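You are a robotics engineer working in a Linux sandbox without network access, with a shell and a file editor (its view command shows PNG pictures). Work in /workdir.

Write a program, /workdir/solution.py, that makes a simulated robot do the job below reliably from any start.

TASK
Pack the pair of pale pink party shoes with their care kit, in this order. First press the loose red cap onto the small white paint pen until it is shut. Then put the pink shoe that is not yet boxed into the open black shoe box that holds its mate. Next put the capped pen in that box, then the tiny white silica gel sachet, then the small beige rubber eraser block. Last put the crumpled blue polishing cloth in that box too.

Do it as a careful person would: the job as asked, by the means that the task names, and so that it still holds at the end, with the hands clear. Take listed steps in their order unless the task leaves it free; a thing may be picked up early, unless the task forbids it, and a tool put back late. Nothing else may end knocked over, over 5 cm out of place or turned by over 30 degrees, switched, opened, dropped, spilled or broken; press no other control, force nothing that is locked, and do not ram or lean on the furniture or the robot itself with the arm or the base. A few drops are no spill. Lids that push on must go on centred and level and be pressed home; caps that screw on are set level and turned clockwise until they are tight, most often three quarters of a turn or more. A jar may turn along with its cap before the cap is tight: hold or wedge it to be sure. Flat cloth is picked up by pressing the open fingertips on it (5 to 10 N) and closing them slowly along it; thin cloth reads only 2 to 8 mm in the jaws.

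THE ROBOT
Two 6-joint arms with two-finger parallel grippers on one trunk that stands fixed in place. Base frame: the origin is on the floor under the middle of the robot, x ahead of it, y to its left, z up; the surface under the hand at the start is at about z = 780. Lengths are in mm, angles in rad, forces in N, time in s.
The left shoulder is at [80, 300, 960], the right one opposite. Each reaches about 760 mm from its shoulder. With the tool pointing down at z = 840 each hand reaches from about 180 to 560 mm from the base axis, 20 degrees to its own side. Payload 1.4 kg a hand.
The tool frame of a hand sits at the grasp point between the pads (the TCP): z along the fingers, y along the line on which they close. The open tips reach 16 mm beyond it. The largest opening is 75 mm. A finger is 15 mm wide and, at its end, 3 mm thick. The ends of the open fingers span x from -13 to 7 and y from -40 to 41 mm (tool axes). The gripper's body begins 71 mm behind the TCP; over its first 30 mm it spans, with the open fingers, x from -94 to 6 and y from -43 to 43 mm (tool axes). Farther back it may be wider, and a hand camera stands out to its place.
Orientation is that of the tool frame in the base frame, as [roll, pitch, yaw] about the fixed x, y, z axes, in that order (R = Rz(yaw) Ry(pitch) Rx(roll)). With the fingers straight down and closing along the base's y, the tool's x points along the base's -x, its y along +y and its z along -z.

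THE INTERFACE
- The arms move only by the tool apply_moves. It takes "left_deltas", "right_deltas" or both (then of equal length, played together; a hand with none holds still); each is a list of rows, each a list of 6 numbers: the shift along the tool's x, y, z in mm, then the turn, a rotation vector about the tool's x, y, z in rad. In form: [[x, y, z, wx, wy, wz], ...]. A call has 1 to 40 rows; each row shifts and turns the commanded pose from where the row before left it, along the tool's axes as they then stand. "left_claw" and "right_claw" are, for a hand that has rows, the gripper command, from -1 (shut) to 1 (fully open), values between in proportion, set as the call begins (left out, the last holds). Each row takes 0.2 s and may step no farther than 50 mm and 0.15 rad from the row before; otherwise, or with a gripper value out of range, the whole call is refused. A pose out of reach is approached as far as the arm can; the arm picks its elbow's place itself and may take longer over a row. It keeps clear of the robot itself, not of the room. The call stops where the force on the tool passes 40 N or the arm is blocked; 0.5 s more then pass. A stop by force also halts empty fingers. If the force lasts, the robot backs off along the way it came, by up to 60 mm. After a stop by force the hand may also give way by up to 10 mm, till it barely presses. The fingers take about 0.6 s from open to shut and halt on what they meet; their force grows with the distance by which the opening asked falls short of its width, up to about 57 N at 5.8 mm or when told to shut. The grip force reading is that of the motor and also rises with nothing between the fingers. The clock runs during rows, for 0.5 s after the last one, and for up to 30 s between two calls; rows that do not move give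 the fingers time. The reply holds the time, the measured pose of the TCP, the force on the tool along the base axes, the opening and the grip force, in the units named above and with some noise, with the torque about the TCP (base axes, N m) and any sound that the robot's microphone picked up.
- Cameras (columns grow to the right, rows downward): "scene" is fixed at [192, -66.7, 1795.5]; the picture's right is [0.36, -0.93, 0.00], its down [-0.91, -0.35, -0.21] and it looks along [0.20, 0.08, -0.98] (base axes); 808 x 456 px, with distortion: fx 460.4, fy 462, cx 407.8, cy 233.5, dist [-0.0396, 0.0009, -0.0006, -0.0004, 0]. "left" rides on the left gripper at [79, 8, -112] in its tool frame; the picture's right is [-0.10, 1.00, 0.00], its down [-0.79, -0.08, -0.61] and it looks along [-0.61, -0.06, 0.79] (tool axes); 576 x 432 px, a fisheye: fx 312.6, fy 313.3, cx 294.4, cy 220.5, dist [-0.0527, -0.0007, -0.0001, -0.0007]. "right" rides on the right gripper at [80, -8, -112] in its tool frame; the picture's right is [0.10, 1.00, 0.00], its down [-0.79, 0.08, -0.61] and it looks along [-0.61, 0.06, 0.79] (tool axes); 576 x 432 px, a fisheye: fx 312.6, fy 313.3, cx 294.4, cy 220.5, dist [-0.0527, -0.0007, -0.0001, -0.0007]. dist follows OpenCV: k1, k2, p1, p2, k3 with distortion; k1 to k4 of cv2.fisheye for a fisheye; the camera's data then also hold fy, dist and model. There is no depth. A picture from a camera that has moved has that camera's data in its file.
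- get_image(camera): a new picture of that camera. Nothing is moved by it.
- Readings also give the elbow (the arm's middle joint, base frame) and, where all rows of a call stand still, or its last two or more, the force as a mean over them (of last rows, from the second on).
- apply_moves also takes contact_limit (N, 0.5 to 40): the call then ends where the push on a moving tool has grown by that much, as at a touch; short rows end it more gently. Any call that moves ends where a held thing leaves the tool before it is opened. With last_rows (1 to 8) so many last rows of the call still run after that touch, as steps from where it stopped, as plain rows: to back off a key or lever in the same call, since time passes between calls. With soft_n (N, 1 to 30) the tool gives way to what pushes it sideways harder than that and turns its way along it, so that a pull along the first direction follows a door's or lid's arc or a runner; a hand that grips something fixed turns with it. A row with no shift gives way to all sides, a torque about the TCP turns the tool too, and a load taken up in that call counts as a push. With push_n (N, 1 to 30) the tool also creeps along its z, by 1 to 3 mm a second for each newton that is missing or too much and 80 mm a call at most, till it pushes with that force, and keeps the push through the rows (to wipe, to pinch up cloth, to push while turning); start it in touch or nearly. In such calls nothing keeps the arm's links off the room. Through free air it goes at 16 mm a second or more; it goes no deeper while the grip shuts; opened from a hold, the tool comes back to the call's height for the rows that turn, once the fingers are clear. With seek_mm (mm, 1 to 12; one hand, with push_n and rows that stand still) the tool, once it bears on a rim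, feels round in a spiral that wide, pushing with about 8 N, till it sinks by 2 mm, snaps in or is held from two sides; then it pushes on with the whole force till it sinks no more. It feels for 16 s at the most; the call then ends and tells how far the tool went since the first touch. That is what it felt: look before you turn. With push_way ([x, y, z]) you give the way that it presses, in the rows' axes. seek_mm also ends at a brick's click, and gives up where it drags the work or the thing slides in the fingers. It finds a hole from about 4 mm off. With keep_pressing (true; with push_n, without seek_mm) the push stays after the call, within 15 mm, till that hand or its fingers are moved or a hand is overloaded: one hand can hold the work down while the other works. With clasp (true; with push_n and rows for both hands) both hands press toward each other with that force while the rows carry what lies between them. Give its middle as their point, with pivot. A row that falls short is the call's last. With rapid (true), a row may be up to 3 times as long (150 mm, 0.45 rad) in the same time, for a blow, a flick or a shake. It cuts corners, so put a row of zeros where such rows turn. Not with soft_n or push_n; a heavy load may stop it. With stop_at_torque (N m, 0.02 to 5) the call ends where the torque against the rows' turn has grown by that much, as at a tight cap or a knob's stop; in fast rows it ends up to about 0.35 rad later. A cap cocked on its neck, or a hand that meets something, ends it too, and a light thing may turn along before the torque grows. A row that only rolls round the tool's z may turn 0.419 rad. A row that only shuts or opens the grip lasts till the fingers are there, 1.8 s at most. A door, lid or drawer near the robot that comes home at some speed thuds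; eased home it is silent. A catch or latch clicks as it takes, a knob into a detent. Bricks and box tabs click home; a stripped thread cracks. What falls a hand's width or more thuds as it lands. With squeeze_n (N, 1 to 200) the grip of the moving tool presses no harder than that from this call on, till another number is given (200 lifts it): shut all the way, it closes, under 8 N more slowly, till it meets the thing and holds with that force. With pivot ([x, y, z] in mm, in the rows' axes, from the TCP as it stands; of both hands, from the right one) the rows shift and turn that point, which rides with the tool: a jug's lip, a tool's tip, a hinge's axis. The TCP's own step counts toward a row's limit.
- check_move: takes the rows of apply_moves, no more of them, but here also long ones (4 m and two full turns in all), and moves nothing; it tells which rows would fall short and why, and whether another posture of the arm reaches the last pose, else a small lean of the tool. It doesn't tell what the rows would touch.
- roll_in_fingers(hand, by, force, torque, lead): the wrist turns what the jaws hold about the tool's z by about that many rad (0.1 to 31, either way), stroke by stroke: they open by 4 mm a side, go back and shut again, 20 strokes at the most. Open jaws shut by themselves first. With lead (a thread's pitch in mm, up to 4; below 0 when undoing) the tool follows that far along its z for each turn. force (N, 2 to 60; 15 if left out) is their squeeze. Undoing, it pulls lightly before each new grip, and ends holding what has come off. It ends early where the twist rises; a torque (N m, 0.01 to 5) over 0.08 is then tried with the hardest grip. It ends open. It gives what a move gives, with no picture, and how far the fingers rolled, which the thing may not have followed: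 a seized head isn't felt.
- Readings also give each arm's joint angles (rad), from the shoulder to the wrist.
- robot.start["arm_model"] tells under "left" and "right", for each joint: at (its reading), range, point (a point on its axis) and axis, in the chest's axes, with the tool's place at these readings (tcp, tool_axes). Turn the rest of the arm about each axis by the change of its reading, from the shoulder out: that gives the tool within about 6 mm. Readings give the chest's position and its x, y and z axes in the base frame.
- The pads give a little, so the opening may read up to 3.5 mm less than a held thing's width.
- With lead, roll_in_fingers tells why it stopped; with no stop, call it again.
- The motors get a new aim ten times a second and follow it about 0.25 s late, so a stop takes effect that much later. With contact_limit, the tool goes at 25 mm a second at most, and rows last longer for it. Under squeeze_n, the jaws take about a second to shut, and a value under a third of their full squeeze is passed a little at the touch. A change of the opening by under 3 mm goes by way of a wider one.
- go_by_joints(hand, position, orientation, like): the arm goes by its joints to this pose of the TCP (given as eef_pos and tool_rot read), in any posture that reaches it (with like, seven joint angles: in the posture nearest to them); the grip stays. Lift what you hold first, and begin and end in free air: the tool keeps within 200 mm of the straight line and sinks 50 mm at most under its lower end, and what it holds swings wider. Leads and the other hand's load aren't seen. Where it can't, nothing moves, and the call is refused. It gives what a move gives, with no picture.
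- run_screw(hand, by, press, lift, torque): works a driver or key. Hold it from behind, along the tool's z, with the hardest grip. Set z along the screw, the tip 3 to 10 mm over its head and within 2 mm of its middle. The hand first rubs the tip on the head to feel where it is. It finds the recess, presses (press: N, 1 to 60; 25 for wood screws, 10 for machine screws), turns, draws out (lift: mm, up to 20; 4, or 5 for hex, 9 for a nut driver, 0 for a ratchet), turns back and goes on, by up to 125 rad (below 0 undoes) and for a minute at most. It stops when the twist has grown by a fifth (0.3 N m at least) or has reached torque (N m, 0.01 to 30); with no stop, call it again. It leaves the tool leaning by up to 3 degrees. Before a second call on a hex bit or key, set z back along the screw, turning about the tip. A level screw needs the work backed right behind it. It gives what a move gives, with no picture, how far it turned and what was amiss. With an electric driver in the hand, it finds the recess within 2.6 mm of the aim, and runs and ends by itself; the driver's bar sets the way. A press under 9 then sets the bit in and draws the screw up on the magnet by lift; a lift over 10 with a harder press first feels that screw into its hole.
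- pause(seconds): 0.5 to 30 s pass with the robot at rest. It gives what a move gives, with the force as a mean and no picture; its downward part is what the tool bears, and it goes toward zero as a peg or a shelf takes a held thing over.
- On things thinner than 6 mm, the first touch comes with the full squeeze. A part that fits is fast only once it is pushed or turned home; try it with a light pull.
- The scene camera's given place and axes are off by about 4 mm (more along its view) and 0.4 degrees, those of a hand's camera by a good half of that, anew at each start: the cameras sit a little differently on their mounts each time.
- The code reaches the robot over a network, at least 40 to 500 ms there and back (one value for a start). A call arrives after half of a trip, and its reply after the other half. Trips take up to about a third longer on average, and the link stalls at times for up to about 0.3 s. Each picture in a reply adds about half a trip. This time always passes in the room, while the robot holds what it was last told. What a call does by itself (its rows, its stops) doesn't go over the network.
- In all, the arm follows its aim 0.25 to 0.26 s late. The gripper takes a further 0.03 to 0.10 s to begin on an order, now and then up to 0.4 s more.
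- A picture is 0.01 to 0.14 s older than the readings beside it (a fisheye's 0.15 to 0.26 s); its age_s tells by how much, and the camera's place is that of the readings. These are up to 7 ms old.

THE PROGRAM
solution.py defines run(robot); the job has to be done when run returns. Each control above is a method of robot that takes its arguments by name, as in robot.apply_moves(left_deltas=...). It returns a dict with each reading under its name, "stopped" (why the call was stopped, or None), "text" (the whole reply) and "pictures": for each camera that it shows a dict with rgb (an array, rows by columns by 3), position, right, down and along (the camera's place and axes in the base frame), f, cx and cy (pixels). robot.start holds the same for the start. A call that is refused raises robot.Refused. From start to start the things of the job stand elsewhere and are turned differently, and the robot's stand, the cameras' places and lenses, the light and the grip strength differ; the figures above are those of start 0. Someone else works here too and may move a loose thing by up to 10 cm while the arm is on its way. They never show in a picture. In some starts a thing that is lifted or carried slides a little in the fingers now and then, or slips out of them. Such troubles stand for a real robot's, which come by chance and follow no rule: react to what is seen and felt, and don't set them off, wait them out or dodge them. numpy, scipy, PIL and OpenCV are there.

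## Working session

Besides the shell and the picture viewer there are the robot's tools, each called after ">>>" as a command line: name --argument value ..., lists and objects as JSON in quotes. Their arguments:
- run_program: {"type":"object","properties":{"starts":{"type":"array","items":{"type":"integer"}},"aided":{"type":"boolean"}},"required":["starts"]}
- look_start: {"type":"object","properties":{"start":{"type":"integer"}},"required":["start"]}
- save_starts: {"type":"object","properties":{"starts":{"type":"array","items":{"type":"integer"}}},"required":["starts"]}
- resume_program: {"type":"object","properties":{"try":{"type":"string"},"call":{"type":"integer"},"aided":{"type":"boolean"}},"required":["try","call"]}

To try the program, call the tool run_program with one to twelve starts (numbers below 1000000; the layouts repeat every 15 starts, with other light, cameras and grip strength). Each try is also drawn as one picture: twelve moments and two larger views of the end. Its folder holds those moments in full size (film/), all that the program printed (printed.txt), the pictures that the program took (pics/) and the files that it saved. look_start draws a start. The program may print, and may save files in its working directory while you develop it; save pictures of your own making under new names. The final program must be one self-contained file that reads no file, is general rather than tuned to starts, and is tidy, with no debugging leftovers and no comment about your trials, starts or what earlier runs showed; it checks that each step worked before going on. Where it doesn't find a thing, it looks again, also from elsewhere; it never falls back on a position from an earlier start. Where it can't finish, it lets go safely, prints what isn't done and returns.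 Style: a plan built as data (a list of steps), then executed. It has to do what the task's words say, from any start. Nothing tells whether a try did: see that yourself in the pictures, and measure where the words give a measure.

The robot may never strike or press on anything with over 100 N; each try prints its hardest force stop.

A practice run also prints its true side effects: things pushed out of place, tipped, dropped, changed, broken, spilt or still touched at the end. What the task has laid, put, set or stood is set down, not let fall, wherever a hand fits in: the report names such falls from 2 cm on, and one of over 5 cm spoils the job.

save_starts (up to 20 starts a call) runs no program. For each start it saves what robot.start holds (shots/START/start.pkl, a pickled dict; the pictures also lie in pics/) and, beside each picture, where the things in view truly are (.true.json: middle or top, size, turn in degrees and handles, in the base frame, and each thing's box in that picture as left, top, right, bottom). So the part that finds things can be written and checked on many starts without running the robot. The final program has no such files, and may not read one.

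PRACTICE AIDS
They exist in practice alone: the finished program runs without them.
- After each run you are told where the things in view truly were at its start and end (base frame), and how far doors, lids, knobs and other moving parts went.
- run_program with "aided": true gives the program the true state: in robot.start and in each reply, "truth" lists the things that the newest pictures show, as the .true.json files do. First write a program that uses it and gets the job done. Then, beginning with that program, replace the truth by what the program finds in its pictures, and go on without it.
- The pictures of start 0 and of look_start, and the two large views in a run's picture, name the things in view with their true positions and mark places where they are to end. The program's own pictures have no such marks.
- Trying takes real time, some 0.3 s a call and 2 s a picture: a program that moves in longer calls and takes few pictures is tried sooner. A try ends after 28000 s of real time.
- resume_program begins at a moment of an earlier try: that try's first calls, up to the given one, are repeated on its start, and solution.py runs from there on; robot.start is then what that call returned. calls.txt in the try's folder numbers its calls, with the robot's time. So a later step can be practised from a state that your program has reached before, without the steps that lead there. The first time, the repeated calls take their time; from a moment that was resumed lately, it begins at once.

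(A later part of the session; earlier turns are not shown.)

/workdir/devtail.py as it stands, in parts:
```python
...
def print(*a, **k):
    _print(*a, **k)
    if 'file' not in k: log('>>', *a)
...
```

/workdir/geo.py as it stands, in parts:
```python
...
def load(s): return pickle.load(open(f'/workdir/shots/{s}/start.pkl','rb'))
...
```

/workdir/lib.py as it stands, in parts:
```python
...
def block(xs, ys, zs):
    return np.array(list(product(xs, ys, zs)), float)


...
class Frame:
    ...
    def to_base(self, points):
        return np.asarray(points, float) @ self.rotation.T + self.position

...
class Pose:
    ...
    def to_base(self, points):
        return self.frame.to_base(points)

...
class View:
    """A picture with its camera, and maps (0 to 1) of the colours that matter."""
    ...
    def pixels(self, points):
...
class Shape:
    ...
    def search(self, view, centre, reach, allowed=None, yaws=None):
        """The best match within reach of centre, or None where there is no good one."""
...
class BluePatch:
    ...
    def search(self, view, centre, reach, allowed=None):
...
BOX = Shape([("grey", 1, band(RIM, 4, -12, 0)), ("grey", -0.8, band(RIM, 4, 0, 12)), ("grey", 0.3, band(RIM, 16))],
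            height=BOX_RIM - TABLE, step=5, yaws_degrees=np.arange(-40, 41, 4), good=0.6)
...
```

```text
truly, at the start (base frame, mm): paint pen middle [345.0, 138.0, 786.0], turned -88.0 degrees; right party shoe middle [340.0, -239.0, 834.0], turned 89.0 degrees; open shoe box top [411.0, -57.0, 783.0], turned -92.0 degrees; silica gel sachet middle [571.0, 179.0, 781.0], turned -51.0 degrees; crepe eraser middle [521.0, 106.0, 788.0], turned -49.0 degrees; polishing cloth middle [700.0, -207.0, 788.0], its own corners [[702.0, -128.0, 803.0], [617.0, -239.0, 781.0], [664.0, -252.0, 791.0], [763.0, -201.0, 799.0]], 94% lying open; pink right shoe ankle chain middle [384.0, -271.0, 827.0], turned to 0.0 degrees (shut -70.0, open 70.0); short end of the ankle strap middle [440.0, -253.0, 866.0]; ankle strap middle [407.0, -218.0, 841.0]; shoe brush middle [372.0, -378.0, 796.0], turned 20.0 degrees; foam half insole middle [503.0, -296.0, 784.0], its own corners [[454.0, -263.0, 784.0], [434.0, -300.0, 784.0], [555.0, -331.0, 784.0], [569.0, -293.0, 784.0]], 100% lying open; worn insole middle [398.0, -413.0, 790.0], its own corners [[316.0, -395.0, 793.0], [298.0, -439.0, 790.0], [489.0, -403.0, 791.0], [494.0, -385.0, 786.0]], 100% lying open; hollow toe form middle [286.0, -238.0, 801.0], turned 89.0 degrees; suede brush middle [464.0, -436.0, 790.0], turned 16.0 degrees; pink left shoe ankle chain middle [355.0, -119.0, 831.0], turned to 0.0 degrees (shut -70.0, open 70.0); ankle strap middle [336.0, -109.0, 847.0]
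truly, at the end (base frame, mm): paint pen middle [401.0, -45.0, 817.0], turned 169.0 degrees; right party shoe middle [409.0, -39.0, 843.0], turned 90.0 degrees; open shoe box top [411.0, -58.0, 783.0], turned -92.0 degrees; silica gel sachet middle [411.0, -107.0, 805.0], turned -157.0 degrees; crepe eraser middle [319.0, -5.0, 815.0], turned -81.0 degrees; polishing cloth middle [413.0, -64.0, 829.0], its own corners [[372.0, -47.0, 868.0], [392.0, -129.0, 808.0], [404.0, -89.0, 825.0], [437.0, -17.0, 838.0]], 51% lying open; lid of the front GOLD EU 36 box middle [339.0, 502.0, 938.0], turned -89.0 degrees; shoe box middle [339.0, 502.0, 910.0], turned -89.0 degrees; shoe box lid middle [335.0, 498.0, 850.0], turned -92.0 degrees; shoe box middle [335.0, 498.0, 822.0], turned -92.0 degrees; worn insole middle [398.0, -413.0, 790.0], its own corners [[316.0, -395.0, 793.0], [298.0, -439.0, 790.0], [489.0, -403.0, 791.0], [494.0, -385.0, 786.0]], 100% lying open; shoe box lid middle [382.0, -564.0, 850.0], turned -95.0 degrees; shoe brush middle [372.0, -378.0, 796.0], turned 20.0 degrees; shoe box middle [382.0, -564.0, 822.0], turned -95.0 degrees; suede brush middle [464.0, -436.0, 790.0], turned 16.0 degrees; ankle strap middle [334.0, -119.0, 846.0]
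truly, parts that move: pink right shoe ankle chain turns from -70 (shut) to 70 (open) degrees: 0 at the start, -70 to 1.8 on the way, 1.8 at the end; pink left shoe ankle chain turns from -70 (shut) to 70 (open) degrees: 0 at the start, 0 to 3.9 on the way, 3.3 at the end
Done: press the cap onto the pen
Done: put the shoe into the box
Done: put the pen into the box
Done: put the sachet into the box
Done: put the eraser into the box
Done: put the cloth into the box

start 3004: the program ran to its end; ended at 366 s after 181 calls; force stops 0; side effects: none; picture: runs/048_start3004/film.png
truly, at the start (base frame, mm): paint pen middle [345.0, 138.0, 786.0], turned -88.0 degrees; right party shoe middle [379.0, -220.0, 834.0], turned -98.0 degrees; open shoe box top [411.0, -57.0, 783.0], turned -92.0 degrees; silica gel sachet middle [512.0, 283.0, 781.0], turned -104.0 degrees; crepe eraser middle [487.0, 166.0, 788.0], turned -4.0 degrees; polishing cloth middle [700.0, -207.0, 788.0], its own corners [[702.0, -128.0, 803.0], [617.0, -239.0, 781.0], [664.0, -252.0, 791.0], [763.0, -201.0, 799.0]], 94% lying open; shoe brush middle [372.0, -378.0, 796.0], turned 20.0 degrees; hollow toe form middle [432.0, -227.0, 801.0], turned -98.0 degrees; pink right shoe ankle chain middle [338.0, -184.0, 827.0], turned to 0.0 degrees (shut -70.0, open 70.0); foam half insole middle [503.0, -296.0, 784.0], its own corners [[454.0, -263.0, 784.0], [434.0, -300.0, 784.0], [555.0, -331.0, 784.0], [569.0, -293.0, 784.0]], 100% lying open; worn insole middle [398.0, -413.0, 790.0], its own corners [[316.0, -395.0, 793.0], [298.0, -439.0, 790.0], [489.0, -403.0, 791.0], [494.0, -385.0, 786.0]], 100% lying open; ankle strap middle [279.0, -230.0, 823.0]; short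 end of the ankle strap middle [281.0, -194.0, 866.0]; suede brush middle [464.0, -436.0, 790.0], turned 16.0 degrees; pink left shoe ankle chain middle [355.0, -119.0, 831.0], turned to 0.0 degrees (shut -70.0, open 70.0); ankle strap middle [336.0, -109.0, 847.0]
truly, at the end (base frame, mm): paint pen middle [407.0, -32.0, 810.0], turned 7.0 degrees; right party shoe middle [406.0, -18.0, 839.0], turned -93.0 degrees; open shoe box top [411.0, -57.0, 783.0], turned -92.0 degrees; silica gel sachet middle [409.0, -26.0, 818.0], turned -110.0 degrees; crepe eraser middle [404.0, -32.0, 827.0], turned -4.0 degrees; polishing cloth middle [516.0, -57.0, 815.0], its own corners [[494.0, -43.0, 802.0], [455.0, -70.0, 790.0], [496.0, -70.0, 804.0], [550.0, -42.0, 825.0]], 29% lying open; lid of the front GOLD EU 36 box middle [339.0, 502.0, 938.0], turned -89.0 degrees; shoe box middle [339.0, 502.0, 910.0], turned -89.0 degrees; shoe box lid middle [335.0, 498.0, 850.0], turned -92.0 degrees; shoe box middle [335.0, 498.0, 822.0], turned -92.0 degrees; worn insole middle [398.0, -413.0, 790.0], its own corners [[316.0, -395.0, 793.0], [298.0, -439.0, 790.0], [489.0, -403.0, 791.0], [494.0, -385.0, 786.0]], 100% lying open; shoe box lid middle [382.0, -564.0, 850.0], turned -95.0 degrees; shoe brush middle [372.0, -378.0, 796.0], turned 20.0 degrees; shoe box middle [382.0, -564.0, 822.0], turned -95.0 degrees; suede brush middle [464.0, -436.0, 790.0], turned 16.0 degrees; ankle strap middle [333.0, -114.0, 847.0]
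truly, parts that move: pink right shoe ankle chain turns from -70 (shut) to 70 (open) degrees: 0 at the start, -70 to 0 on the way, -5.1 at the end; pink left shoe ankle chain turns from -70 (shut) to 70 (open) degrees: 0 at the start, 0 to 0.3 on the way, 0.3 at the end; lighter button slides from 0 (shut) to 4 (open) mm: -0 at the start, -0 to -0 on the way, -0 at the end
Done: press the cap onto the pen
Done: put the shoe into the box
Done: put the pen into the box
Done: put the sachet into the box
Done: put the eraser into the box
Done: put the cloth into the box

start 3005: the program ran to its end; ended at 555 s after 271 calls; force stops 0; side effects: none; picture: runs/048_start3005/film.png
truly, at the start (base frame, mm): paint pen middle [345.0, 188.0, 786.0], turned -88.0 degrees; right party shoe middle [350.0, -193.0, 834.0], turned 92.0 degrees; open shoe box top [411.0, -7.0, 783.0], turned -92.0 degrees; silica gel sachet middle [573.0, 326.0, 781.0], turned -2.0 degrees; crepe eraser middle [447.0, 190.0, 788.0], turned 50.0 degrees; polishing cloth middle [700.0, -157.0, 788.0], its own corners [[702.0, -78.0, 803.0], [617.0, -189.0, 781.0], [664.0, -202.0, 791.0], [763.0, -151.0, 799.0]], 94% lying open; shoe brush middle [372.0, -328.0, 796.0], turned 20.0 degrees; pink right shoe ankle chain middle [395.0, -222.0, 827.0], turned to 0.0 degrees (shut -70.0, open 70.0); short end of the ankle strap middle [450.0, -202.0, 865.0]; worn insole middle [398.0, -363.0, 790.0], its own corners [[316.0, -345.0, 793.0], [298.0, -389.0, 790.0], [489.0, -353.0, 791.0], [494.0, -335.0, 786.0]], 100% lying open; ankle strap middle [416.0, -169.0, 841.0]; suede brush middle [464.0, -386.0, 790.0], turned 16.0 degrees; foam half insole middle [503.0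, -246.0, 784.0], its own corners [[454.0, -213.0, 784.0], [434.0, -250.0, 784.0], [555.0, -281.0, 784.0], [569.0, -243.0, 784.0]], 100% lying open; hollow toe form middle [296.0, -195.0, 801.0], turned 92.0 degrees; pen cap middle [310.0, 171.0, 796.0], turned -90.0 degrees; shoe box lid middle [382.0, -514.0, 850.0], turned -95.0 degrees
truly, at the end (base frame, mm): paint pen middle [436.0, 12.0, 815.0], turned -10.0 degrees; right party shoe middle [438.0, 20.0, 842.0], turned 95.0 degrees; open shoe box top [430.0, -4.0, 783.0], turned -88.0 degrees; silica gel sachet middle [443.0, -41.0, 794.0], turned -5.0 degrees; crepe eraser middle [438.0, -1.0, 829.0], turned -34.0 degrees; polishing cloth middle [515.0, -39.0, 815.0], its own corners [[505.0, 9.0, 806.0], [447.0, -18.0, 815.0], [485.0, -35.0, 823.0], [569.0, -57.0, 795.0]], 60% lying open; lid of the front GOLD EU 36 box middle [339.0, 552.0, 938.0], turned -89.0 degrees; shoe box middle [339.0, 552.0, 910.0], turned -89.0 degrees; shoe box lid middle [382.0, -514.0, 850.0], turned -95.0 degrees; shoe box lid middle [335.0, 548.0, 850.0], turned -92.0 degrees; worn insole middle [398.0, -363.0, 790.0], its own corners [[316.0, -345.0, 793.0], [298.0, -389.0, 790.0], [489.0, -353.0, 791.0], [494.0, -335.0, 786.0]], 100% lying open; shoe box middle [382.0, -514.0, 822.0], turned -95.0 degrees; shoe box middle [335.0, 548.0, 822.0], turned -92.0 degrees; shoe brush middle [372.0, -328.0, 796.0], turned 20.0 degrees; suede brush middle [464.0, -386.0, 790.0], turned 16.0 degrees; foam half insole middle [503.0, -246.0, 784.0], its own corners [[454.0, -213.0, 784.0], [434.0, -250.0, 784.0], [555.0, -281.0, 784.0], [569.0, -243.0, 784.0]], 100% lying open
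truly, parts that move: pink right shoe ankle chain turns from -70 (shut) to 70 (open) degrees: 0 at the start, -70 to 33 on the way, 15.6 at the end; pink left shoe ankle chain turns from -70 (shut) to 70 (open) degrees: 0 at the start, -2.5 to 0.1 on the way, -2.5 at the end; lighter button slides from 0 (shut) to 4 (open) mm: -0 at the start, -0 to -0 on the way, -0 at the end
Done: press the cap onto the pen
Done: put the shoe into the box
Done: put the pen into the box
Done: put the sachet into the box
Done: put the eraser into the box
put the cloth into the box: the fingers met something above the cloth
put the cloth into the box: the fingers met something above the cloth
put the cloth into the box: the cloth is not where it was seen
put the cloth into the box: the cloth is not where it was seen
put the cloth into the box: the cloth is not where it was seen
put the cloth into the box: the cloth is not where it was seen
Not done: put the cloth into the box

start 3006: the program ran to its end; ended at 444 s after 184 calls; force stops 0; side effects: none; picture: runs/048_start3006/film.png
truly, at the start (base frame, mm): paint pen middle [345.0, 138.0, 786.0], turned -88.0 degrees; right party shoe middle [399.0, -249.0, 836.0], turned 88.0 degrees; open shoe box top [411.0, -57.0, 783.0], turned -92.0 degrees; silica gel sachet middle [328.0, 201.0, 781.0], turned 96.0 degrees; crepe eraser middle [378.0, 83.0, 788.0], turned 160.0 degrees; polishing cloth middle [700.0, -207.0, 788.0], its own corners [[702.0, -128.0, 803.0], [617.0, -239.0, 781.0], [664.0, -252.0, 791.0], [763.0, -201.0, 799.0]], 94% lying open; pink right shoe ankle chain middle [444.0, -281.0, 831.0], turned to 0.0 degrees (shut -70.0, open 70.0); short end of the ankle strap middle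 [499.0, -263.0, 871.0]; shoe brush middle [372.0, -379.0, 796.0], turned 19.0 degrees; hollow toe form middle [346.0, -247.0, 801.0], turned 88.0 degrees; ankle strap middle [501.0, -233.0, 827.0]; worn insole middle [398.0, -413.0, 790.0], its own corners [[316.0, -395.0, 793.0], [298.0, -439.0, 790.0], [489.0, -403.0, 791.0], [494.0, -385.0, 786.0]], 100% lying open; foam half insole middle [523.0, -295.0, 784.0], its own corners [[474.0, -261.0, 783.0], [454.0, -299.0, 784.0], [575.0, -330.0, 784.0], [589.0, -292.0, 784.0]], 100% lying open; suede brush middle [464.0, -436.0, 790.0], turned 16.0 degrees; pink left shoe ankle chain middle [355.0, -119.0, 831.0], turned to 0.0 degrees (shut -70.0, open 70.0); ankle strap middle [336.0, -109.0, 847.0]
truly, at the end (base frame, mm): paint pen middle [411.0, -29.0, 825.0], turned -156.0 degrees; right party shoe middle [411.0, -35.0, 844.0], turned 88.0 degrees; open shoe box top [411.0, -57.0, 783.0], turned -92.0 degrees; silica gel sachet middle [317.0, -4.0, 805.0], turned 88.0 degrees; crepe eraser middle [337.0, 3.0, 820.0], turned -172.0 degrees; polishing cloth middle [420.0, -63.0, 835.0], its own corners [[391.0, -21.0, 828.0], [384.0, -121.0, 815.0], [395.0, -84.0, 839.0], [470.0, -40.0, 848.0]], 51% lying open; lid of the front GOLD EU 36 box middle [339.0, 502.0, 938.0], turned -89.0 degrees; shoe box middle [339.0, 502.0, 910.0], turned -89.0 degrees; shoe box lid middle [335.0, 498.0, 850.0], turned -92.0 degrees; shoe box middle [335.0, 498.0, 822.0], turned -92.0 degrees; worn insole middle [398.0, -413.0, 790.0], its own corners [[316.0, -395.0, 793.0], [298.0, -439.0, 790.0], [489.0, -403.0, 791.0], [494.0, -385.0, 786.0]], 100% lying open; shoe brush middle [372.0, -379.0, 796.0], turned 19.0 degrees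; shoe box lid middle [382.0, -564.0, 850.0], turned -95.0 degrees; shoe box middle [382.0, -564.0, 822.0], turned -95.0 degrees; suede brush middle [464.0, -436.0, 790.0], turned 16.0 degrees; ankle strap middle [336.0, -121.0, 847.0]
truly, parts that move: pink right shoe ankle chain turns from -70 (shut) to 70 (open) degrees: 0 at the start, -70 to 4.1 on the way, -4.6 at the end; pink left shoe ankle chain turns from -70 (shut) to 70 (open) degrees: 0 at the start, -3.3 to 1.9 on the way, -0.7 at the end
Done: press the cap onto the pen
Done: put the shoe into the box
Done: put the pen into the box
Done: put the sachet into the box
Done: put the eraser into the box
Done: put the cloth into the box

start 3007: the program ran to its end; ended at 410 s after 174 calls; force stops 0; side effects: none; picture: runs/048_start3007/film.png
truly, at the start (base frame, mm): paint pen middle [345.0, 138.0, 786.0], turned -88.0 degrees; right party shoe middle [369.0, -230.0, 834.0], turned 82.0 degrees; open shoe box top [411.0, -57.0, 783.0], turned -92.0 degrees; silica gel sachet middle [383.0, 185.0, 781.0], turned 132.0 degrees; crepe eraser middle [478.0, 100.0, 788.0], turned -18.0 degrees; polishing cloth middle [700.0, -207.0, 788.0], its own corners [[702.0, -128.0, 803.0], [617.0, -239.0, 781.0], [664.0, -252.0, 791.0], [763.0, -201.0, 799.0]], 94% lying open; pink right shoe ankle chain middle [410.0, -266.0, 827.0], turned to 0.0 degrees (shut -70.0, open 70.0); short end of the ankle strap middle [467.0, -256.0, 865.0]; ankle strap middle [440.0, -215.0, 840.0]; shoe brush middle [372.0, -378.0, 796.0], turned 20.0 degrees; foam half insole middle [503.0, -296.0, 784.0], its own corners [[454.0, -263.0, 784.0], [434.0, -300.0, 784.0], [555.0, -331.0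, 784.0], [569.0, -293.0, 784.0]], 100% lying open; hollow toe form middle [316.0, -222.0, 801.0], turned 82.0 degrees; worn insole middle [398.0, -413.0, 790.0], its own corners [[316.0, -395.0, 793.0], [298.0, -439.0, 790.0], [489.0, -403.0, 791.0], [494.0, -385.0, 786.0]], 100% lying open; suede brush middle [464.0, -436.0, 790.0], turned 16.0 degrees; pink left shoe ankle chain middle [355.0, -119.0, 831.0], turned to 0.0 degrees (shut -70.0, open 70.0); ankle strap middle [336.0, -109.0, 847.0]
truly, at the end (base frame, mm): paint pen middle [422.0, -40.0, 813.0], turned 147.0 degrees; right party shoe middle [429.0, -33.0, 841.0], turned 85.0 degrees; open shoe box top [411.0, -57.0, 783.0], turned -92.0 degrees; silica gel sachet middle [418.0, -71.0, 818.0], turned 1.0 degrees; crepe eraser middle [422.0, -15.0, 830.0], turned -84.0 degrees; polishing cloth middle [354.0, -14.0, 832.0], its own corners [[296.0, -40.0, 812.0], [389.0, -85.0, 824.0], [382.0, -38.0, 835.0], [322.0, 21.0, 848.0]], 64% lying open; shoe box lid middle [335.0, 498.0, 850.0], turned -92.0 degrees; worn insole middle [397.0, -414.0, 790.0], its own corners [[315.0, -396.0, 793.0], [297.0, -440.0, 790.0], [488.0, -404.0, 791.0], [493.0, -386.0, 787.0]], 100% lying open; shoe box lid middle [382.0, -564.0, 850.0], turned -95.0 degrees; shoe brush middle [372.0, -380.0, 796.0], turned 18.0 degrees; shoe box middle [382.0, -564.0, 822.0], turned -95.0 degrees; suede brush middle [464.0, -436.0, 790.0], turned 16.0 degrees; ankle strap middle [336.0, -112.0, 847.0]; foam half insole middle [503.0, -302.0, 784.0], its own corners [[454.0, -268.0, 784.0], [434.0, -306.0, 784.0], [556.0, -336.0, 784.0], [569.0, -298.0, 784.0]], 100% lying open; pink left shoe ankle chain middle [356.0, -123.0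, 831.0], turned to 0.6 degrees (shut -70.0, open 70.0); short end of the ankle strap middle [307.0, -73.0, 870.0]
truly, parts that move: pink right shoe ankle chain turns from -70 (shut) to 70 (open) degrees: 0 at the start, -70 to 10 on the way, 9.3 at the end; pink left shoe ankle chain turns from -70 (shut) to 70 (open) degrees: 0 at the start, 0 to 0.7 on the way, 0.6 at the end
Done: press the cap onto the pen
Done: put the shoe into the box
Done: put the pen into the box
Done: put the sachet into the box
Done: put the eraser into the box
Done: put the cloth into the box

start 3008: the program ran to its end; ended at 412 s after 185 calls; force stops 0; side effects: none; picture: runs/048_start3008/film.png
truly, at the start (base frame, mm): paint pen middle [345.0, 138.0, 786.0], turned -88.0 degrees; right party shoe middle [398.0, -223.0, 834.0], turned 99.0 degrees; open shoe box top [411.0, -57.0, 783.0], turned -92.0 degrees; silica gel sachet middle [425.0, 220.0, 781.0], turned -134.0 degrees; crepe eraser middle [490.0, 133.0, 788.0], turned -27.0 degrees; polishing cloth middle [700.0, -207.0, 788.0], its own corners [[702.0, -128.0, 803.0], [617.0, -239.0, 781.0], [664.0, -252.0, 791.0], [763.0, -201.0, 799.0]], 94% lying open; pink right shoe ankle chain middle [447.0, -247.0, 827.0], turned to 0.0 degrees (shut -70.0, open 70.0); shoe brush middle [372.0, -378.0, 796.0], turned 20.0 degrees; hollow toe form middle [344.0, -231.0, 801.0], turned 99.0 degrees; short end of the ankle strap middle [499.0, -221.0, 866.0]; ankle strap middle [461.0, -192.0, 841.0]; foam half insole middle [503.0, -296.0, 784.0], its own corners [[454.0, -263.0, 784.0], [434.0, -300.0, 784.0], [555.0, -331.0, 784.0], [569.0, -293.0, 784.0]], 100% lying open; worn insole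 middle [398.0, -413.0, 790.0], its own corners [[316.0, -395.0, 793.0], [298.0, -439.0, 790.0], [489.0, -403.0, 791.0], [494.0, -385.0, 786.0]], 100% lying open; suede brush middle [464.0, -436.0, 790.0], turned 16.0 degrees; pink left shoe ankle chain middle [355.0, -119.0, 831.0], turned to 0.0 degrees (shut -70.0, open 70.0); ankle strap middle [336.0, -109.0, 847.0]
truly, at the end (base frame, mm): paint pen middle [413.0, -42.0, 812.0], turned 151.0 degrees; right party shoe middle [419.0, -30.0, 840.0], turned 87.0 degrees; open shoe box top [410.0, -55.0, 783.0], turned -92.0 degrees; silica gel sachet middle [318.0, 4.0, 799.0], turned 114.0 degrees; crepe eraser middle [415.0, -15.0, 829.0], turned -68.0 degrees; polishing cloth middle [423.0, -74.0, 829.0], its own corners [[408.0, -49.0, 838.0], [386.0, -124.0, 815.0], [399.0, -82.0, 829.0], [470.0, -83.0, 843.0]], 44% lying open; lid of the front GOLD EU 36 box middle [339.0, 502.0, 938.0], turned -89.0 degrees; shoe box middle [339.0, 502.0, 910.0], turned -89.0 degrees; shoe box lid middle [335.0, 498.0, 850.0], turned -92.0 degrees; worn insole middle [398.0, -413.0, 790.0], its own corners [[316.0, -395.0, 793.0], [298.0, -439.0, 790.0], [489.0, -403.0, 791.0], [494.0, -385.0, 786.0]], 100% lying open; shoe box lid middle [382.0, -564.0, 850.0], turned -95.0 degrees; shoe brush middle [372.0, -378.0, 796.0], turned 20.0 degrees; shoe box middle [335.0, 498.0, 822.0], turned -92.0 degrees; shoe box middle [382.0, -564.0, 822.0], turned -95.0 degrees; suede brush middle [464.0, -436.0, 790.0], turned 16.0 degrees; foam half insole middle [503.0, -296.0, 784.0], its own corners [[454.0, -263.0, 784.0], [434.0, -300.0, 784.0], [555.0, -331.0, 784.0], [569.0, -293.0, 784.0]], 100% lying open
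truly, parts that move: pink right shoe ankle chain turns from -70 (shut) to 70 (open) degrees: 0 at the start, -70 to 9.7 on the way, 5 at the end; pink left shoe ankle chain turns from -70 (shut) to 70 (open) degrees: 0 at the start, 0 to 0.6 on the way, 0.6 at the end
Done: press the cap onto the pen
Done: put the shoe into the box
Done: put the pen into the box
Done: put the sachet into the box
Done: put the eraser into the box
Done: put the cloth into the box

start 3009: the program ran to its end; ended at 416 s after 192 calls; force stops 1, the hardest at 40 N; side effects: none; picture: runs/048_start3009/film.png
truly, at the start (base frame, mm): paint pen middle [345.0, 188.0, 786.0], turned -88.0 degrees; right party shoe middle [344.0, -153.0, 834.0], turned 88.0 degrees; open shoe box top [411.0, -7.0, 783.0], turned -92.0 degrees; silica gel sachet middle [585.0, 283.0, 781.0], turned -39.0 degrees; crepe eraser middle [525.0, 199.0, 788.0], turned -23.0 degrees; polishing cloth middle [700.0, -157.0, 788.0], its own corners [[702.0, -78.0, 803.0], [617.0, -189.0, 781.0], [664.0, -202.0, 791.0], [763.0, -151.0, 799.0]], 94% lying open; shoe brush middle [372.0, -328.0, 796.0], turned 20.0 degrees; worn insole middle [398.0, -363.0, 790.0], its own corners [[316.0, -345.0, 793.0], [298.0, -389.0, 790.0], [489.0, -353.0, 791.0], [494.0, -335.0, 786.0]], 100% lying open; pink right shoe ankle chain middle [388.0, -185.0, 827.0], turned to 0.0 degrees (shut -70.0, open 70.0); short end of the ankle strap middle [445.0, -168.0, 866.0]; suede brush middle [464.0, -386.0, 790.0], turned 16.0 degrees; foam half insole middle [503.0, -246.0, 784.0], its own corners [[454.0, -213.0, 784.0], [434.0, -250.0, 784.0], [555.0, -281.0, 784.0], [569.0, -243.0, 784.0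]], 100% lying open; ankle strap middle [412.0, -133.0, 841.0]; pen cap middle [310.0, 171.0, 796.0], turned -90.0 degrees; hollow toe form middle [291.0, -151.0, 801.0], turned 88.0 degrees; shoe box lid middle [382.0, -514.0, 850.0], turned -95.0 degrees
truly, at the end (base frame, mm): paint pen middle [405.0, 7.0, 816.0], turned -10.0 degrees; right party shoe middle [418.0, 20.0, 840.0], turned 94.0 degrees; open shoe box top [411.0, -6.0, 783.0], turned -92.0 degrees; silica gel sachet middle [307.0, 41.0, 798.0], turned -61.0 degrees; crepe eraser middle [409.0, 38.0, 831.0], turned -69.0 degrees; polishing cloth middle [439.0, -5.0, 824.0], its own corners [[401.0, -24.0, 825.0], [420.0, -64.0, 795.0], [442.0, -27.0, 822.0], [452.0, 21.0, 842.0]], 44% lying open; lid of the front GOLD EU 36 box middle [339.0, 552.0, 938.0], turned -89.0 degrees; shoe box middle [339.0, 552.0, 910.0], turned -89.0 degrees; shoe box lid middle [382.0, -514.0, 850.0], turned -95.0 degrees; shoe box lid middle [335.0, 548.0, 850.0], turned -92.0 degrees; worn insole middle [398.0, -363.0, 790.0], its own corners [[316.0, -345.0, 793.0], [298.0, -389.0, 790.0], [489.0, -353.0, 791.0], [494.0, -335.0, 786.0]], 100% lying open; shoe brush middle [372.0, -328.0, 796.0], turned 20.0 degrees; shoe box middle [382.0, -514.0, 822.0], turned -95.0 degrees; shoe box middle [335.0, 548.0, 822.0], turned -92.0 degrees; suede brush middle [464.0, -386.0, 790.0], turned 16.0 degrees; foam half insole middle [503.0, -246.0, 784.0], its own corners [[454.0, -213.0, 784.0], [434.0, -250.0, 784.0], [555.0, -281.0, 784.0], [569.0, -243.0, 784.0]], 100% lying open
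truly, parts that move: pink right shoe ankle chain turns from -70 (shut) to 70 (open) degrees: 0 at the start, -70 to 8 on the way, 6.3 at the end; pink left shoe ankle chain turns from -70 (shut) to 70 (open) degrees: 0 at the start, -0.7 to 0.7 on the way, 0.7 at the end
Done: press the cap onto the pen
Done: put the shoe into the box
Done: put the pen into the box
put the sachet into the box: a move was stopped: stopped in row 3 (left hand): the force on the tool passed its limit at 40 N (the readings are from after the stop); the commanded pose is now the measured one
Done: put the sachet into the box
Done: put the eraser into the box
Done: put the cloth into the box

start 3010: the program ran to its end; ended at 386 s after 183 calls; force stops 0; side effects: none; picture: runs/048_start3010/film.png
truly, at the start (base frame, mm): paint pen middle [345.0, 138.0, 786.0], turned -88.0 degrees; right party shoe middle [407.0, -213.0, 834.0], turned -84.0 degrees; open shoe box top [411.0, -57.0, 783.0], turned -92.0 degrees; silica gel sachet middle [549.0, 229.0, 781.0], turned -67.0 degrees; crepe eraser middle [547.0, 154.0, 788.0], turned 103.0 degrees; polishing cloth middle [700.0, -207.0, 788.0], its own corners [[702.0, -128.0, 803.0], [617.0, -239.0, 781.0], [664.0, -252.0, 791.0], [763.0, -201.0, 799.0]], 94% lying open; ankle strap middle [343.0, -242.0, 841.0]; shoe brush middle [372.0, -378.0, 796.0], turned 20.0 degrees; short end of the ankle strap middle [307.0, -212.0, 866.0]; pink right shoe ankle chain middle [359.0, -187.0, 827.0], turned to 0.0 degrees (shut -70.0, open 70.0); foam half insole middle [503.0, -296.0, 784.0], its own corners [[454.0, -263.0, 784.0], [434.0, -300.0, 784.0], [555.0, -331.0, 784.0], [569.0, -293.0, 784.0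]], 100% lying open; hollow toe form middle [461.0, -207.0, 801.0], turned -84.0 degrees; worn insole middle [398.0, -413.0, 790.0], its own corners [[316.0, -395.0, 793.0], [298.0, -439.0, 790.0], [489.0, -403.0, 791.0], [494.0, -385.0, 786.0]], 100% lying open; suede brush middle [464.0, -436.0, 790.0], turned 16.0 degrees; pink left shoe ankle chain middle [355.0, -119.0, 831.0], turned to 0.0 degrees (shut -70.0, open 70.0); ankle strap middle [336.0, -109.0, 847.0]
truly, at the end (base frame, mm): paint pen middle [410.0, -57.0, 810.0], turned -7.0 degrees; right party shoe middle [414.0, -22.0, 842.0], turned -91.0 degrees; open shoe box top [411.0, -57.0, 783.0], turned -92.0 degrees; silica gel sachet middle [517.0, -66.0, 791.0], turned -72.0 degrees; crepe eraser middle [426.0, -25.0, 831.0], turned 118.0 degrees; polishing cloth middle [511.0, -74.0, 809.0], its own corners [[506.0, -37.0, 796.0], [447.0, -52.0, 785.0], [484.0, -80.0, 792.0], [551.0, -74.0, 846.0]], 51% lying open; lid of the front GOLD EU 36 box middle [339.0, 502.0, 938.0], turned -89.0 degrees; shoe box middle [339.0, 502.0, 910.0], turned -89.0 degrees; shoe box lid middle [335.0, 498.0, 850.0], turned -92.0 degrees; shoe box middle [335.0, 498.0, 822.0], turned -92.0 degrees; worn insole middle [398.0, -413.0, 790.0], its own corners [[316.0, -395.0, 793.0], [298.0, -439.0, 790.0], [489.0, -403.0, 791.0], [494.0, -385.0, 786.0]], 100% lying open; shoe brush middle [372.0, -378.0, 796.0], turned 20.0 degrees; shoe box lid middle [382.0, -564.0, 850.0], turned -95.0 degrees; shoe box middle [382.0, -564.0, 822.0], turned -95.0 degrees; suede brush middle [464.0, -436.0, 790.0], turned 16.0 degrees; ankle strap middle [337.0, -114.0, 847.0]
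truly, parts that move: pink right shoe ankle chain turns from -70 (shut) to 70 (open) degrees: 0 at the start, -70 to 0 on the way, -42.8 at the end; pink left shoe ankle chain turns from -70 (shut) to 70 (open) degrees: 0 at the start, 0 to 0.6 on the way, 0.6 at the end; lighter button slides from 0 (shut) to 4 (open) mm: -0 at the start, -0 to -0 on the way, -0 at the end
Done: press the cap onto the pen
Done: put the shoe into the box
Done: put the pen into the box
Done: put the sachet into the box
Done: put the eraser into the box
Done: put the cloth into the box

start 3011: the program ran to its end; ended at 390 s after 180 calls; force stops 0; side effects: silica gel sachet was let fall 2 cm into its place; picture: runs/048_start3011/film.png
truly, at the start (base frame, mm): paint pen middle [345.0, 138.0, 786.0], turned -88.0 degrees; right party shoe middle [355.0, -232.0, 834.0], turned 89.0 degrees; open shoe box top [411.0, -57.0, 783.0], turned -92.0 degrees; silica gel sachet middle [354.0, 234.0, 781.0], turned 17.0 degrees; crepe eraser middle [397.0, 86.0, 788.0], turned -17.0 degrees; polishing cloth middle [700.0, -207.0, 788.0], its own corners [[702.0, -128.0, 803.0], [617.0, -239.0, 781.0], [664.0, -252.0, 791.0], [763.0, -201.0, 799.0]], 94% lying open; pink right shoe ankle chain middle [399.0, -263.0, 827.0], turned to 0.0 degrees (shut -70.0, open 70.0); short end of the ankle strap middle [455.0, -245.0, 866.0]; ankle strap middle [422.0, -211.0, 841.0]; shoe brush middle [372.0, -378.0, 796.0], turned 20.0 degrees; foam half insole middle [503.0, -296.0, 784.0], its own corners [[454.0, -263.0, 784.0], [434.0, -300.0, 784.0], [555.0, -331.0, 784.0], [569.0, -293.0, 784.0]], 100% lying open; worn insole middle [398.0, -413.0, 790.0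], its own corners [[316.0, -395.0, 793.0], [298.0, -439.0, 790.0], [489.0, -403.0, 791.0], [494.0, -385.0, 786.0]], 100% lying open; hollow toe form middle [301.0, -231.0, 801.0], turned 89.0 degrees; suede brush middle [464.0, -436.0, 790.0], turned 16.0 degrees; pink left shoe ankle chain middle [355.0, -119.0, 831.0], turned to 0.0 degrees (shut -70.0, open 70.0); ankle strap middle [336.0, -109.0, 847.0]
truly, at the end (base frame, mm): paint pen middle [420.0, -41.0, 812.0], turned 1.0 degrees; right party shoe middle [425.0, -24.0, 840.0], turned 93.0 degrees; open shoe box top [410.0, -55.0, 783.0], turned -92.0 degrees; silica gel sachet middle [314.0, 1.0, 795.0], turned 111.0 degrees; crepe eraser middle [315.0, 12.0, 808.0], turned -2.0 degrees; polishing cloth middle [426.0, -56.0, 826.0], its own corners [[373.0, -22.0, 845.0], [385.0, -116.0, 809.0], [426.0, -93.0, 827.0], [458.0, -3.0, 832.0]], 64% lying open; lid of the front GOLD EU 36 box middle [339.0, 502.0, 938.0], turned -89.0 degrees; shoe box middle [339.0, 502.0, 910.0], turned -89.0 degrees; shoe box lid middle [335.0, 498.0, 850.0], turned -92.0 degrees; shoe box middle [335.0, 498.0, 822.0], turned -92.0 degrees; shoe box lid middle [382.0, -564.0, 850.0], turned -95.0 degrees; worn insole middle [398.0, -413.0, 790.0], its own corners [[316.0, -395.0, 793.0], [298.0, -439.0, 790.0], [489.0, -403.0, 791.0], [494.0, -385.0, 786.0]], 100% lying open; shoe brush middle [372.0, -378.0, 796.0], turned 20.0 degrees; shoe box middle [382.0, -564.0, 822.0], turned -95.0 degrees; suede brush middle [464.0, -436.0, 790.0], turned 16.0 degrees; foam half insole middle [503.0, -296.0, 784.0], its own corners [[454.0, -263.0, 784.0], [434.0, -300.0, 784.0], [555.0, -331.0, 784.0], [569.0, -293.0, 784.0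]], 100% lying open
truly, parts that move: pink right shoe ankle chain turns from -70 (shut) to 70 (open) degrees: 0 at the start, -70 to 9.1 on the way, 6.7 at the end; pink left shoe ankle chain turns from -70 (shut) to 70 (open) degrees: 0 at the start, 0 to 5.5 on the way, 3.4 at the end
Done: press the cap onto the pen
Done: put the shoe into the box
Done: put the pen into the box
Done: put the sachet into the box
Done: put the eraser into the box
Done: put the cloth into the box
```

```bash
cd /workdir; cp solution.py sol_048.py; cp -r src src_v7; ls runs/048_start3005/ runs/048_start3005/pics | tr '\n' ' '; sed -n '165,200p' runs/048_start3005/calls.txt | cut -c1-220
```

```text
runs/048_start3005/: calls.txt film film.png pics printed.txt solution.py  runs/048_start3005/pics: 000_left.json 000_left.png 000_right.json 000_right.png 000_scene.json 000_scene.png 008_scene.json 008_scene.png 011_right.json 011_right.png 015_right.json 015_right.png 017_right.json 017_right.png 027_left.json 027_left.png 030_left.json 030_left.png 033_left.json 033_left.png 049_left.json 049_left.png 050_right.json 050_right.png 052_left.json 052_left.png 053_right.json 053_right.png 056_left.json 056_left.png 057_right.json 057_right.png 059_left.json 059_left.png 060_right.json 060_right.png 079_scene.json 079_scene.png 083_right.json 083_right.png 091_right.json 091_right.png 094_right.json 094_right.png 096_right.json 096_right.png 108_scene.json 108_scene.png 111_left.json 111_left.png 114_left.json 114_left.png 124_left.json 124_left.png 127_left.json 127_left.png 138_scene.json 138_scene.png 141_left.json 141_left.png 143_left.json 143_left.png 155_left.json 155_left.png 157_left.json 157_left.png 167_scene.json 167_scene.png 170_left.json 170_left.png 172_left.json 172_left.png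 182_left.json 182_left.png 184_left.json 184_left.png 194_scene.json 194_scene.png 197_right.json 197_right.png 207_right.json 207_right.png 209_right.json 209_right.png 218_scene.json 218_scene.png 221_right.json 221_right.png 232_scene.json 232_scene.png 235_right.json 235_right.png 246_scene.json 246_scene.png 248_left.json 248_left.png 249_left.json 249_left.png 253_right.json 253_right.png 260_scene.json 260_scene.png 262_left.json 262_left.png 263_left.json 263_left.png 265_left.json 265_left.png 266_left.json 266_left.png 270_right.json 270_right.png 277_scene.json 277_scene.png 279_left.json 279_left.png 280_left.json 280_left.png 282_left.json 282_left.png 283_left.json 283_left.png 287_right.json 287_right.png 294_scene.json 294_scene.png 296_left.json 296_left.png 297_left.json 297_left.png 299_left.json 299_left.png 300_left.json 300_left.png 304_right.json 304_right.png 165 347.6 s apply_moves
166 347.7 s get_image
167 350.6 s apply_moves
168 351.9 s apply_moves
169 353.4 s apply_moves
170 354.5 s apply_moves
171 360.9 s apply_moves
172 361.9 s apply_moves
173 363.7 s apply_moves
174 368.2 s apply_moves
175 368.2 s get_image
176 371.1 s apply_moves
177 371.2 s get_image
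178 374.9 s apply_moves
179 377.7 s apply_moves
180 379.5 s apply_moves
181 380.7 s apply_moves
182 382.5 s apply_moves
183 385.1 s apply_moves
184 389.9 s apply_moves
185 390.0 s get_image
186 396.7 s apply_moves
187 399.1 s apply_moves
188 399.2 s get_image
189 402.0 s apply_moves
190 403.4 s apply_moves
191 404.6 s apply_moves
192 407.6 s apply_moves
193 409.2 s apply_moves
194 410.8 s apply_moves
195 412.4 s apply_moves
196 416.4 s apply_moves
197 417.4 s apply_moves
198 417.4 s get_image
199 423.6 s apply_moves
200 426.0 s apply_moves
```

View /workdir/runs/048_start3005/film.png

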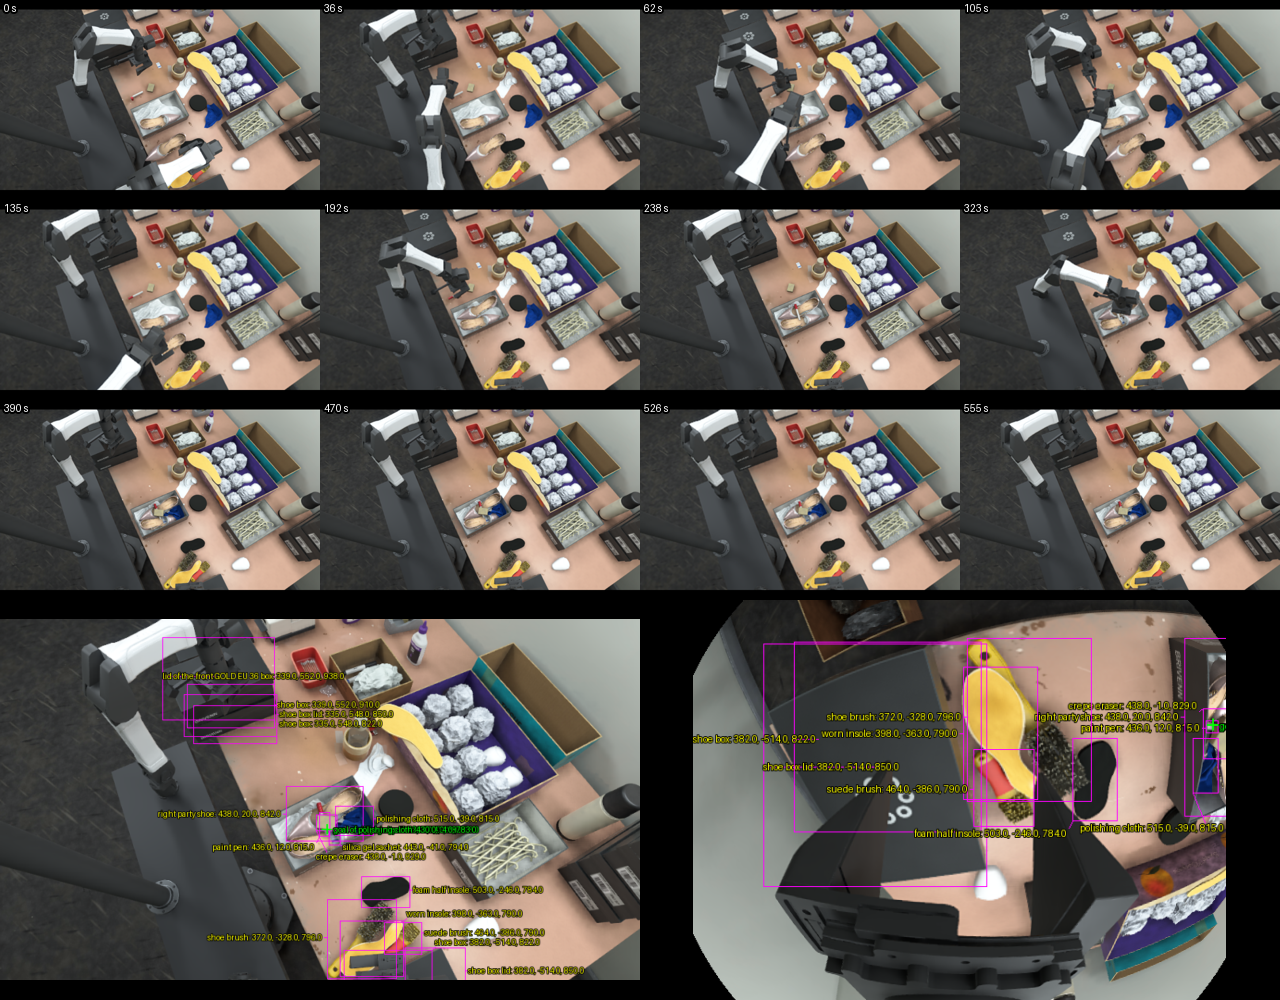

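```bash
cd /workdir; cat > /tmp/c1.py <<'EOF'
import sys, json
sys.path.insert(0,'/workdir')
from lib import *
from PIL import Image
def pic(path):
    d=json.load(open(path+'.json')); d['rgb']=np.array(Image.open(path+'.png').convert('RGB')); return d
ims=[]
for n in ('194','218','232','246'):
    p=pic('runs/048_start3005/pics/%s_scene'%n); v=View(p); b=BOX.search(v,np.array([500.,0]),300); print(n,b, v.position)
    im=p['rgb'].copy(); c=v.pixels(b.to_base([80,0,40])).astype(int)
    K=5; im=cv2.resize(im[c[1]-50:c[1]+50,c[0]-60:c[0]+60],None,fx=K,fy=K,interpolation=cv2.INTER_CUBIC)
    for q in b.to_base(block((-143,143),(-87,87),(84,))): cv2.circle(im,tuple(((v.pixels(q)-c+[60,50]+.5)*K).astype(int)),4,(0,255,0),1)
    ims.append(im)
Image.fromarray(np.vstack([np.hstack(ims[:2]),np.hstack(ims[2:])])).save('/tmp/v.png')
EOF
python3 /tmp/c1.py
```

```text
194 Pose(x=np.float64(398.125), y=np.float64(-7.5), yaw=np.float64(-0.028820535065908093), score=0.9005155563354492, rise=0.0) [ 269.7 -292.3 1781.3]
218 Pose(x=np.float64(848.125), y=np.float64(-297.5), yaw=np.float64(0.023696455689175), score=1.1286697387695312, rise=0.0) [ 269.7 -292.3 1781.3]
232 Pose(x=np.float64(848.125), y=np.float64(-297.5), yaw=np.float64(0.023696455689175), score=1.1284600496292114, rise=0.0) [ 269.7 -292.3 1781.3]
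246 Pose(x=np.float64(421.25), y=np.float64(-4.375), yaw=np.float64(0.02242025870142328), score=0.8398427963256836, rise=0.0) [ 269.7 -292.3 1781.3]
```

View /tmp/v.png

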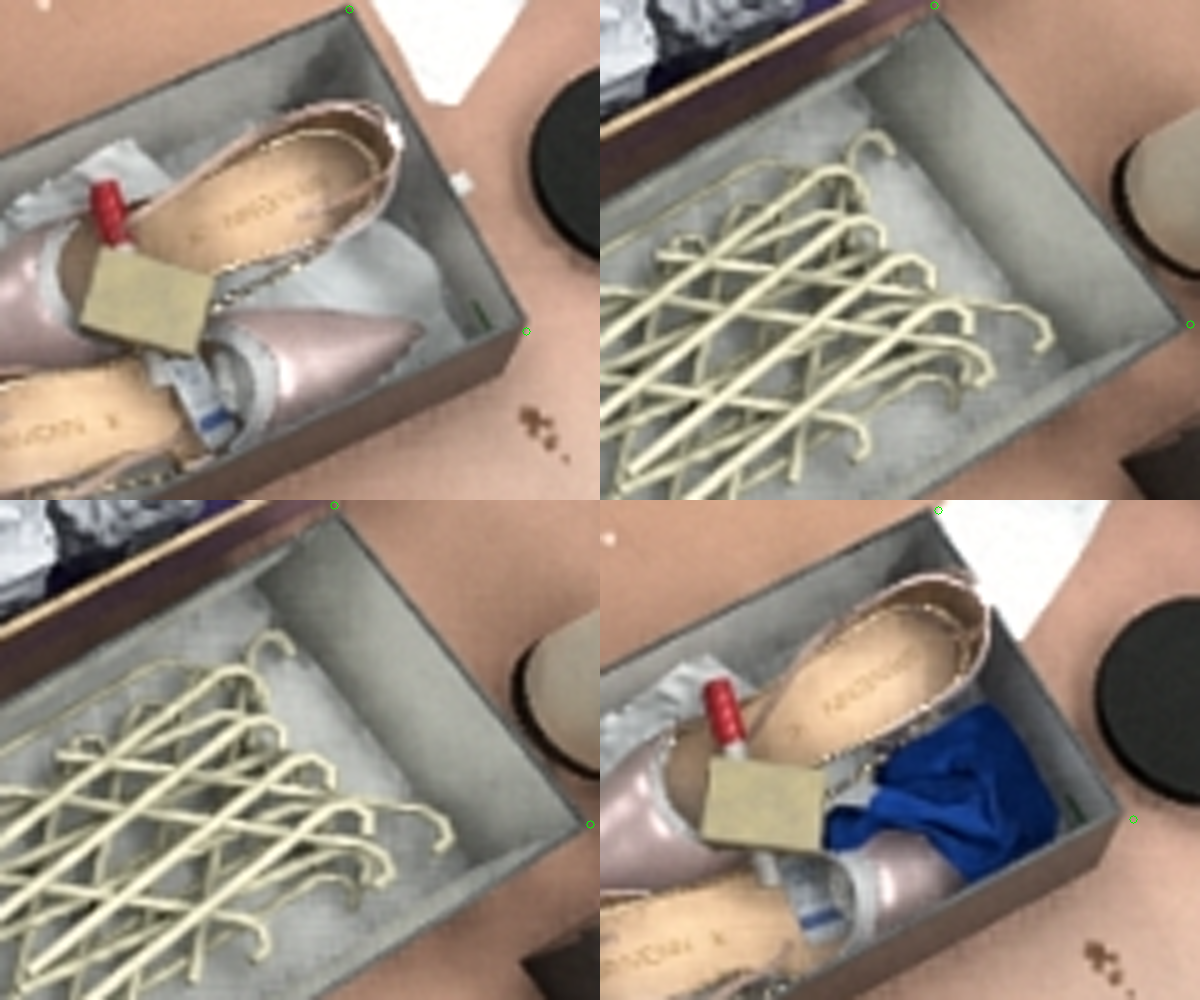

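```bash
cd /workdir; cat runs/048_start3009/calls.txt | sed -n '95,150p' | awk '{printf "%s %s %s | ", $1,$2,$4}' | sed 's/apply_moves/m/g; s/get_image/IMG/g'; echo; ls runs/048_start3009/pics/*.png | xargs -n1 basename | tr '\n' ' '; echo; cat runs/048_start3002/calls.txt | sed -n '150,190p' | awk '{printf "%s %s %s | ", $1,$2,$4}' | sed 's/apply_moves/m/g; s/get_image/IMG/g'; echo;  ls runs/048_start3002/pics/*.png | xargs -n1 basename | tail -12 | tr '\n' ' '
```

```text
95 208.1 m | 96 210.9 m | 97 211.1 IMG | 98 217.9 m | 99 218.1 IMG | 100 220.9 m | 101 223.8 m | 102 225.6 m | 103 226.9 m | 104 228.1 m | 105 229.8 m | 106 232.3 m | 107 237.4 m | 108 237.5 IMG | 109 243.0 m | 110 245.5 m | 111 245.6 IMG | 112 248.7 m | 113 248.9 IMG | 114 250.2 m | 115 251.7 m | 116 253.2 m | 117 254.3 m | 118 257.2 m | 119 260.4 m | 120 261.3 go_by_joints | 121 261.5 IMG | 122 267.3 m | 123 269.8 m | 124 269.9 IMG | 125 272.9 m | 126 273.1 IMG | 127 275.8 m | 128 277.3 m | 129 278.6 m | 130 280.8 m | 131 281.9 m | 132 283.8 m | 133 288.5 m | 134 288.7 IMG | 135 293.7 m | 136 293.9 IMG | 137 296.7 m | 138 299.6 m | 139 301.4 m | 140 302.7 m | 141 304.8 m | 142 307.3 m | 143 312.8 m | 144 313.0 IMG | 145 318.8 m | 146 321.3 m | 147 321.4 IMG | 148 324.6 m | 149 324.8 IMG | 150 327.4 m | 
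000_left.png 000_right.png 000_scene.png 008_scene.png 011_right.png 015_right.png 017_right.png 027_left.png 030_left.png 033_left.png 049_left.png 050_right.png 053_left.png 054_right.png 056_left.png 057_right.png 078_scene.png 082_right.png 090_right.png 093_right.png 095_right.png 107_scene.png 110_left.png 113_left.png 122_left.png 125_left.png 135_scene.png 138_left.png 140_left.png 149_scene.png 152_left.png 154_left.png 163_left.png 166_left.png 175_scene.png 178_left.png 180_left.png 189_left.png 191_left.png 201_scene.png 204_right.png 213_right.png 215_right.png 227_scene.png 
150 335.9 m | 151 337.9 m | 152 340.3 m | 153 345.2 m | 154 345.6 IMG | 155 352.4 m | 156 354.8 m | 157 356.5 m | 158 358.1 m | 159 360.7 m | 160 364.9 m | 161 365.9 go_by_joints | 162 367.0 m | 163 367.3 IMG | 164 374.1 m | 165 376.7 m | 166 376.9 IMG | 167 380.1 m | 168 381.7 m | 169 383.0 m | 170 384.4 m | 171 387.4 m | 172 388.6 m | 173 390.6 m | 174 394.8 m | 175 395.1 IMG | 176 401.1 m | 177 401.4 IMG | 178 405.3 m | 179 408.3 m | 180 410.3 m | 181 411.7 m | 182 413.1 m | 183 414.5 m | 184 415.8 m | 185 417.6 m | 186 419.9 m | 187 426.5 m | 188 426.8 IMG | 
151_left.png 160_scene.png 163_left.png 165_left.png 175_left.png 178_left.png 187_scene.png 197_scene.png 200_right.png 210_right.png 212_right.png 224_scene.png 
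```

```bash
cd /workdir; python3 - <<'EOF'
from PIL import Image
import numpy as np, json
fs=['048_start3009/pics/140_left','048_start3009/pics/154_left','048_start3002/pics/200_right']
for f in fs: d=json.load(open('runs/'+f+'.json')); print(f,d['position'],d['along'])
ims=[np.array(Image.open('runs/'+f+'.png').convert('RGB')) for f in fs]
s=Image.open('runs/048_start3009/pics/135_scene.png').convert('RGB').resize((766,432)); s=np.array(s)[:,95:671]
Image.fromarray(np.vstack([np.hstack(ims[:2]),np.hstack([ims[2],s])])).save('/tmp/v.png')
EOF
```

```text
048_start3009/pics/140_left [516.6, 210.5, 914.7] [0.5617, 0.5618, -0.6073]
048_start3009/pics/154_left [516.1, 209.1, 916.4] [0.5687, 0.5612, -0.6013]
048_start3002/pics/200_right [550.9, -202.6, 906.9] [0.9602, -0.2089, -0.1855]
```

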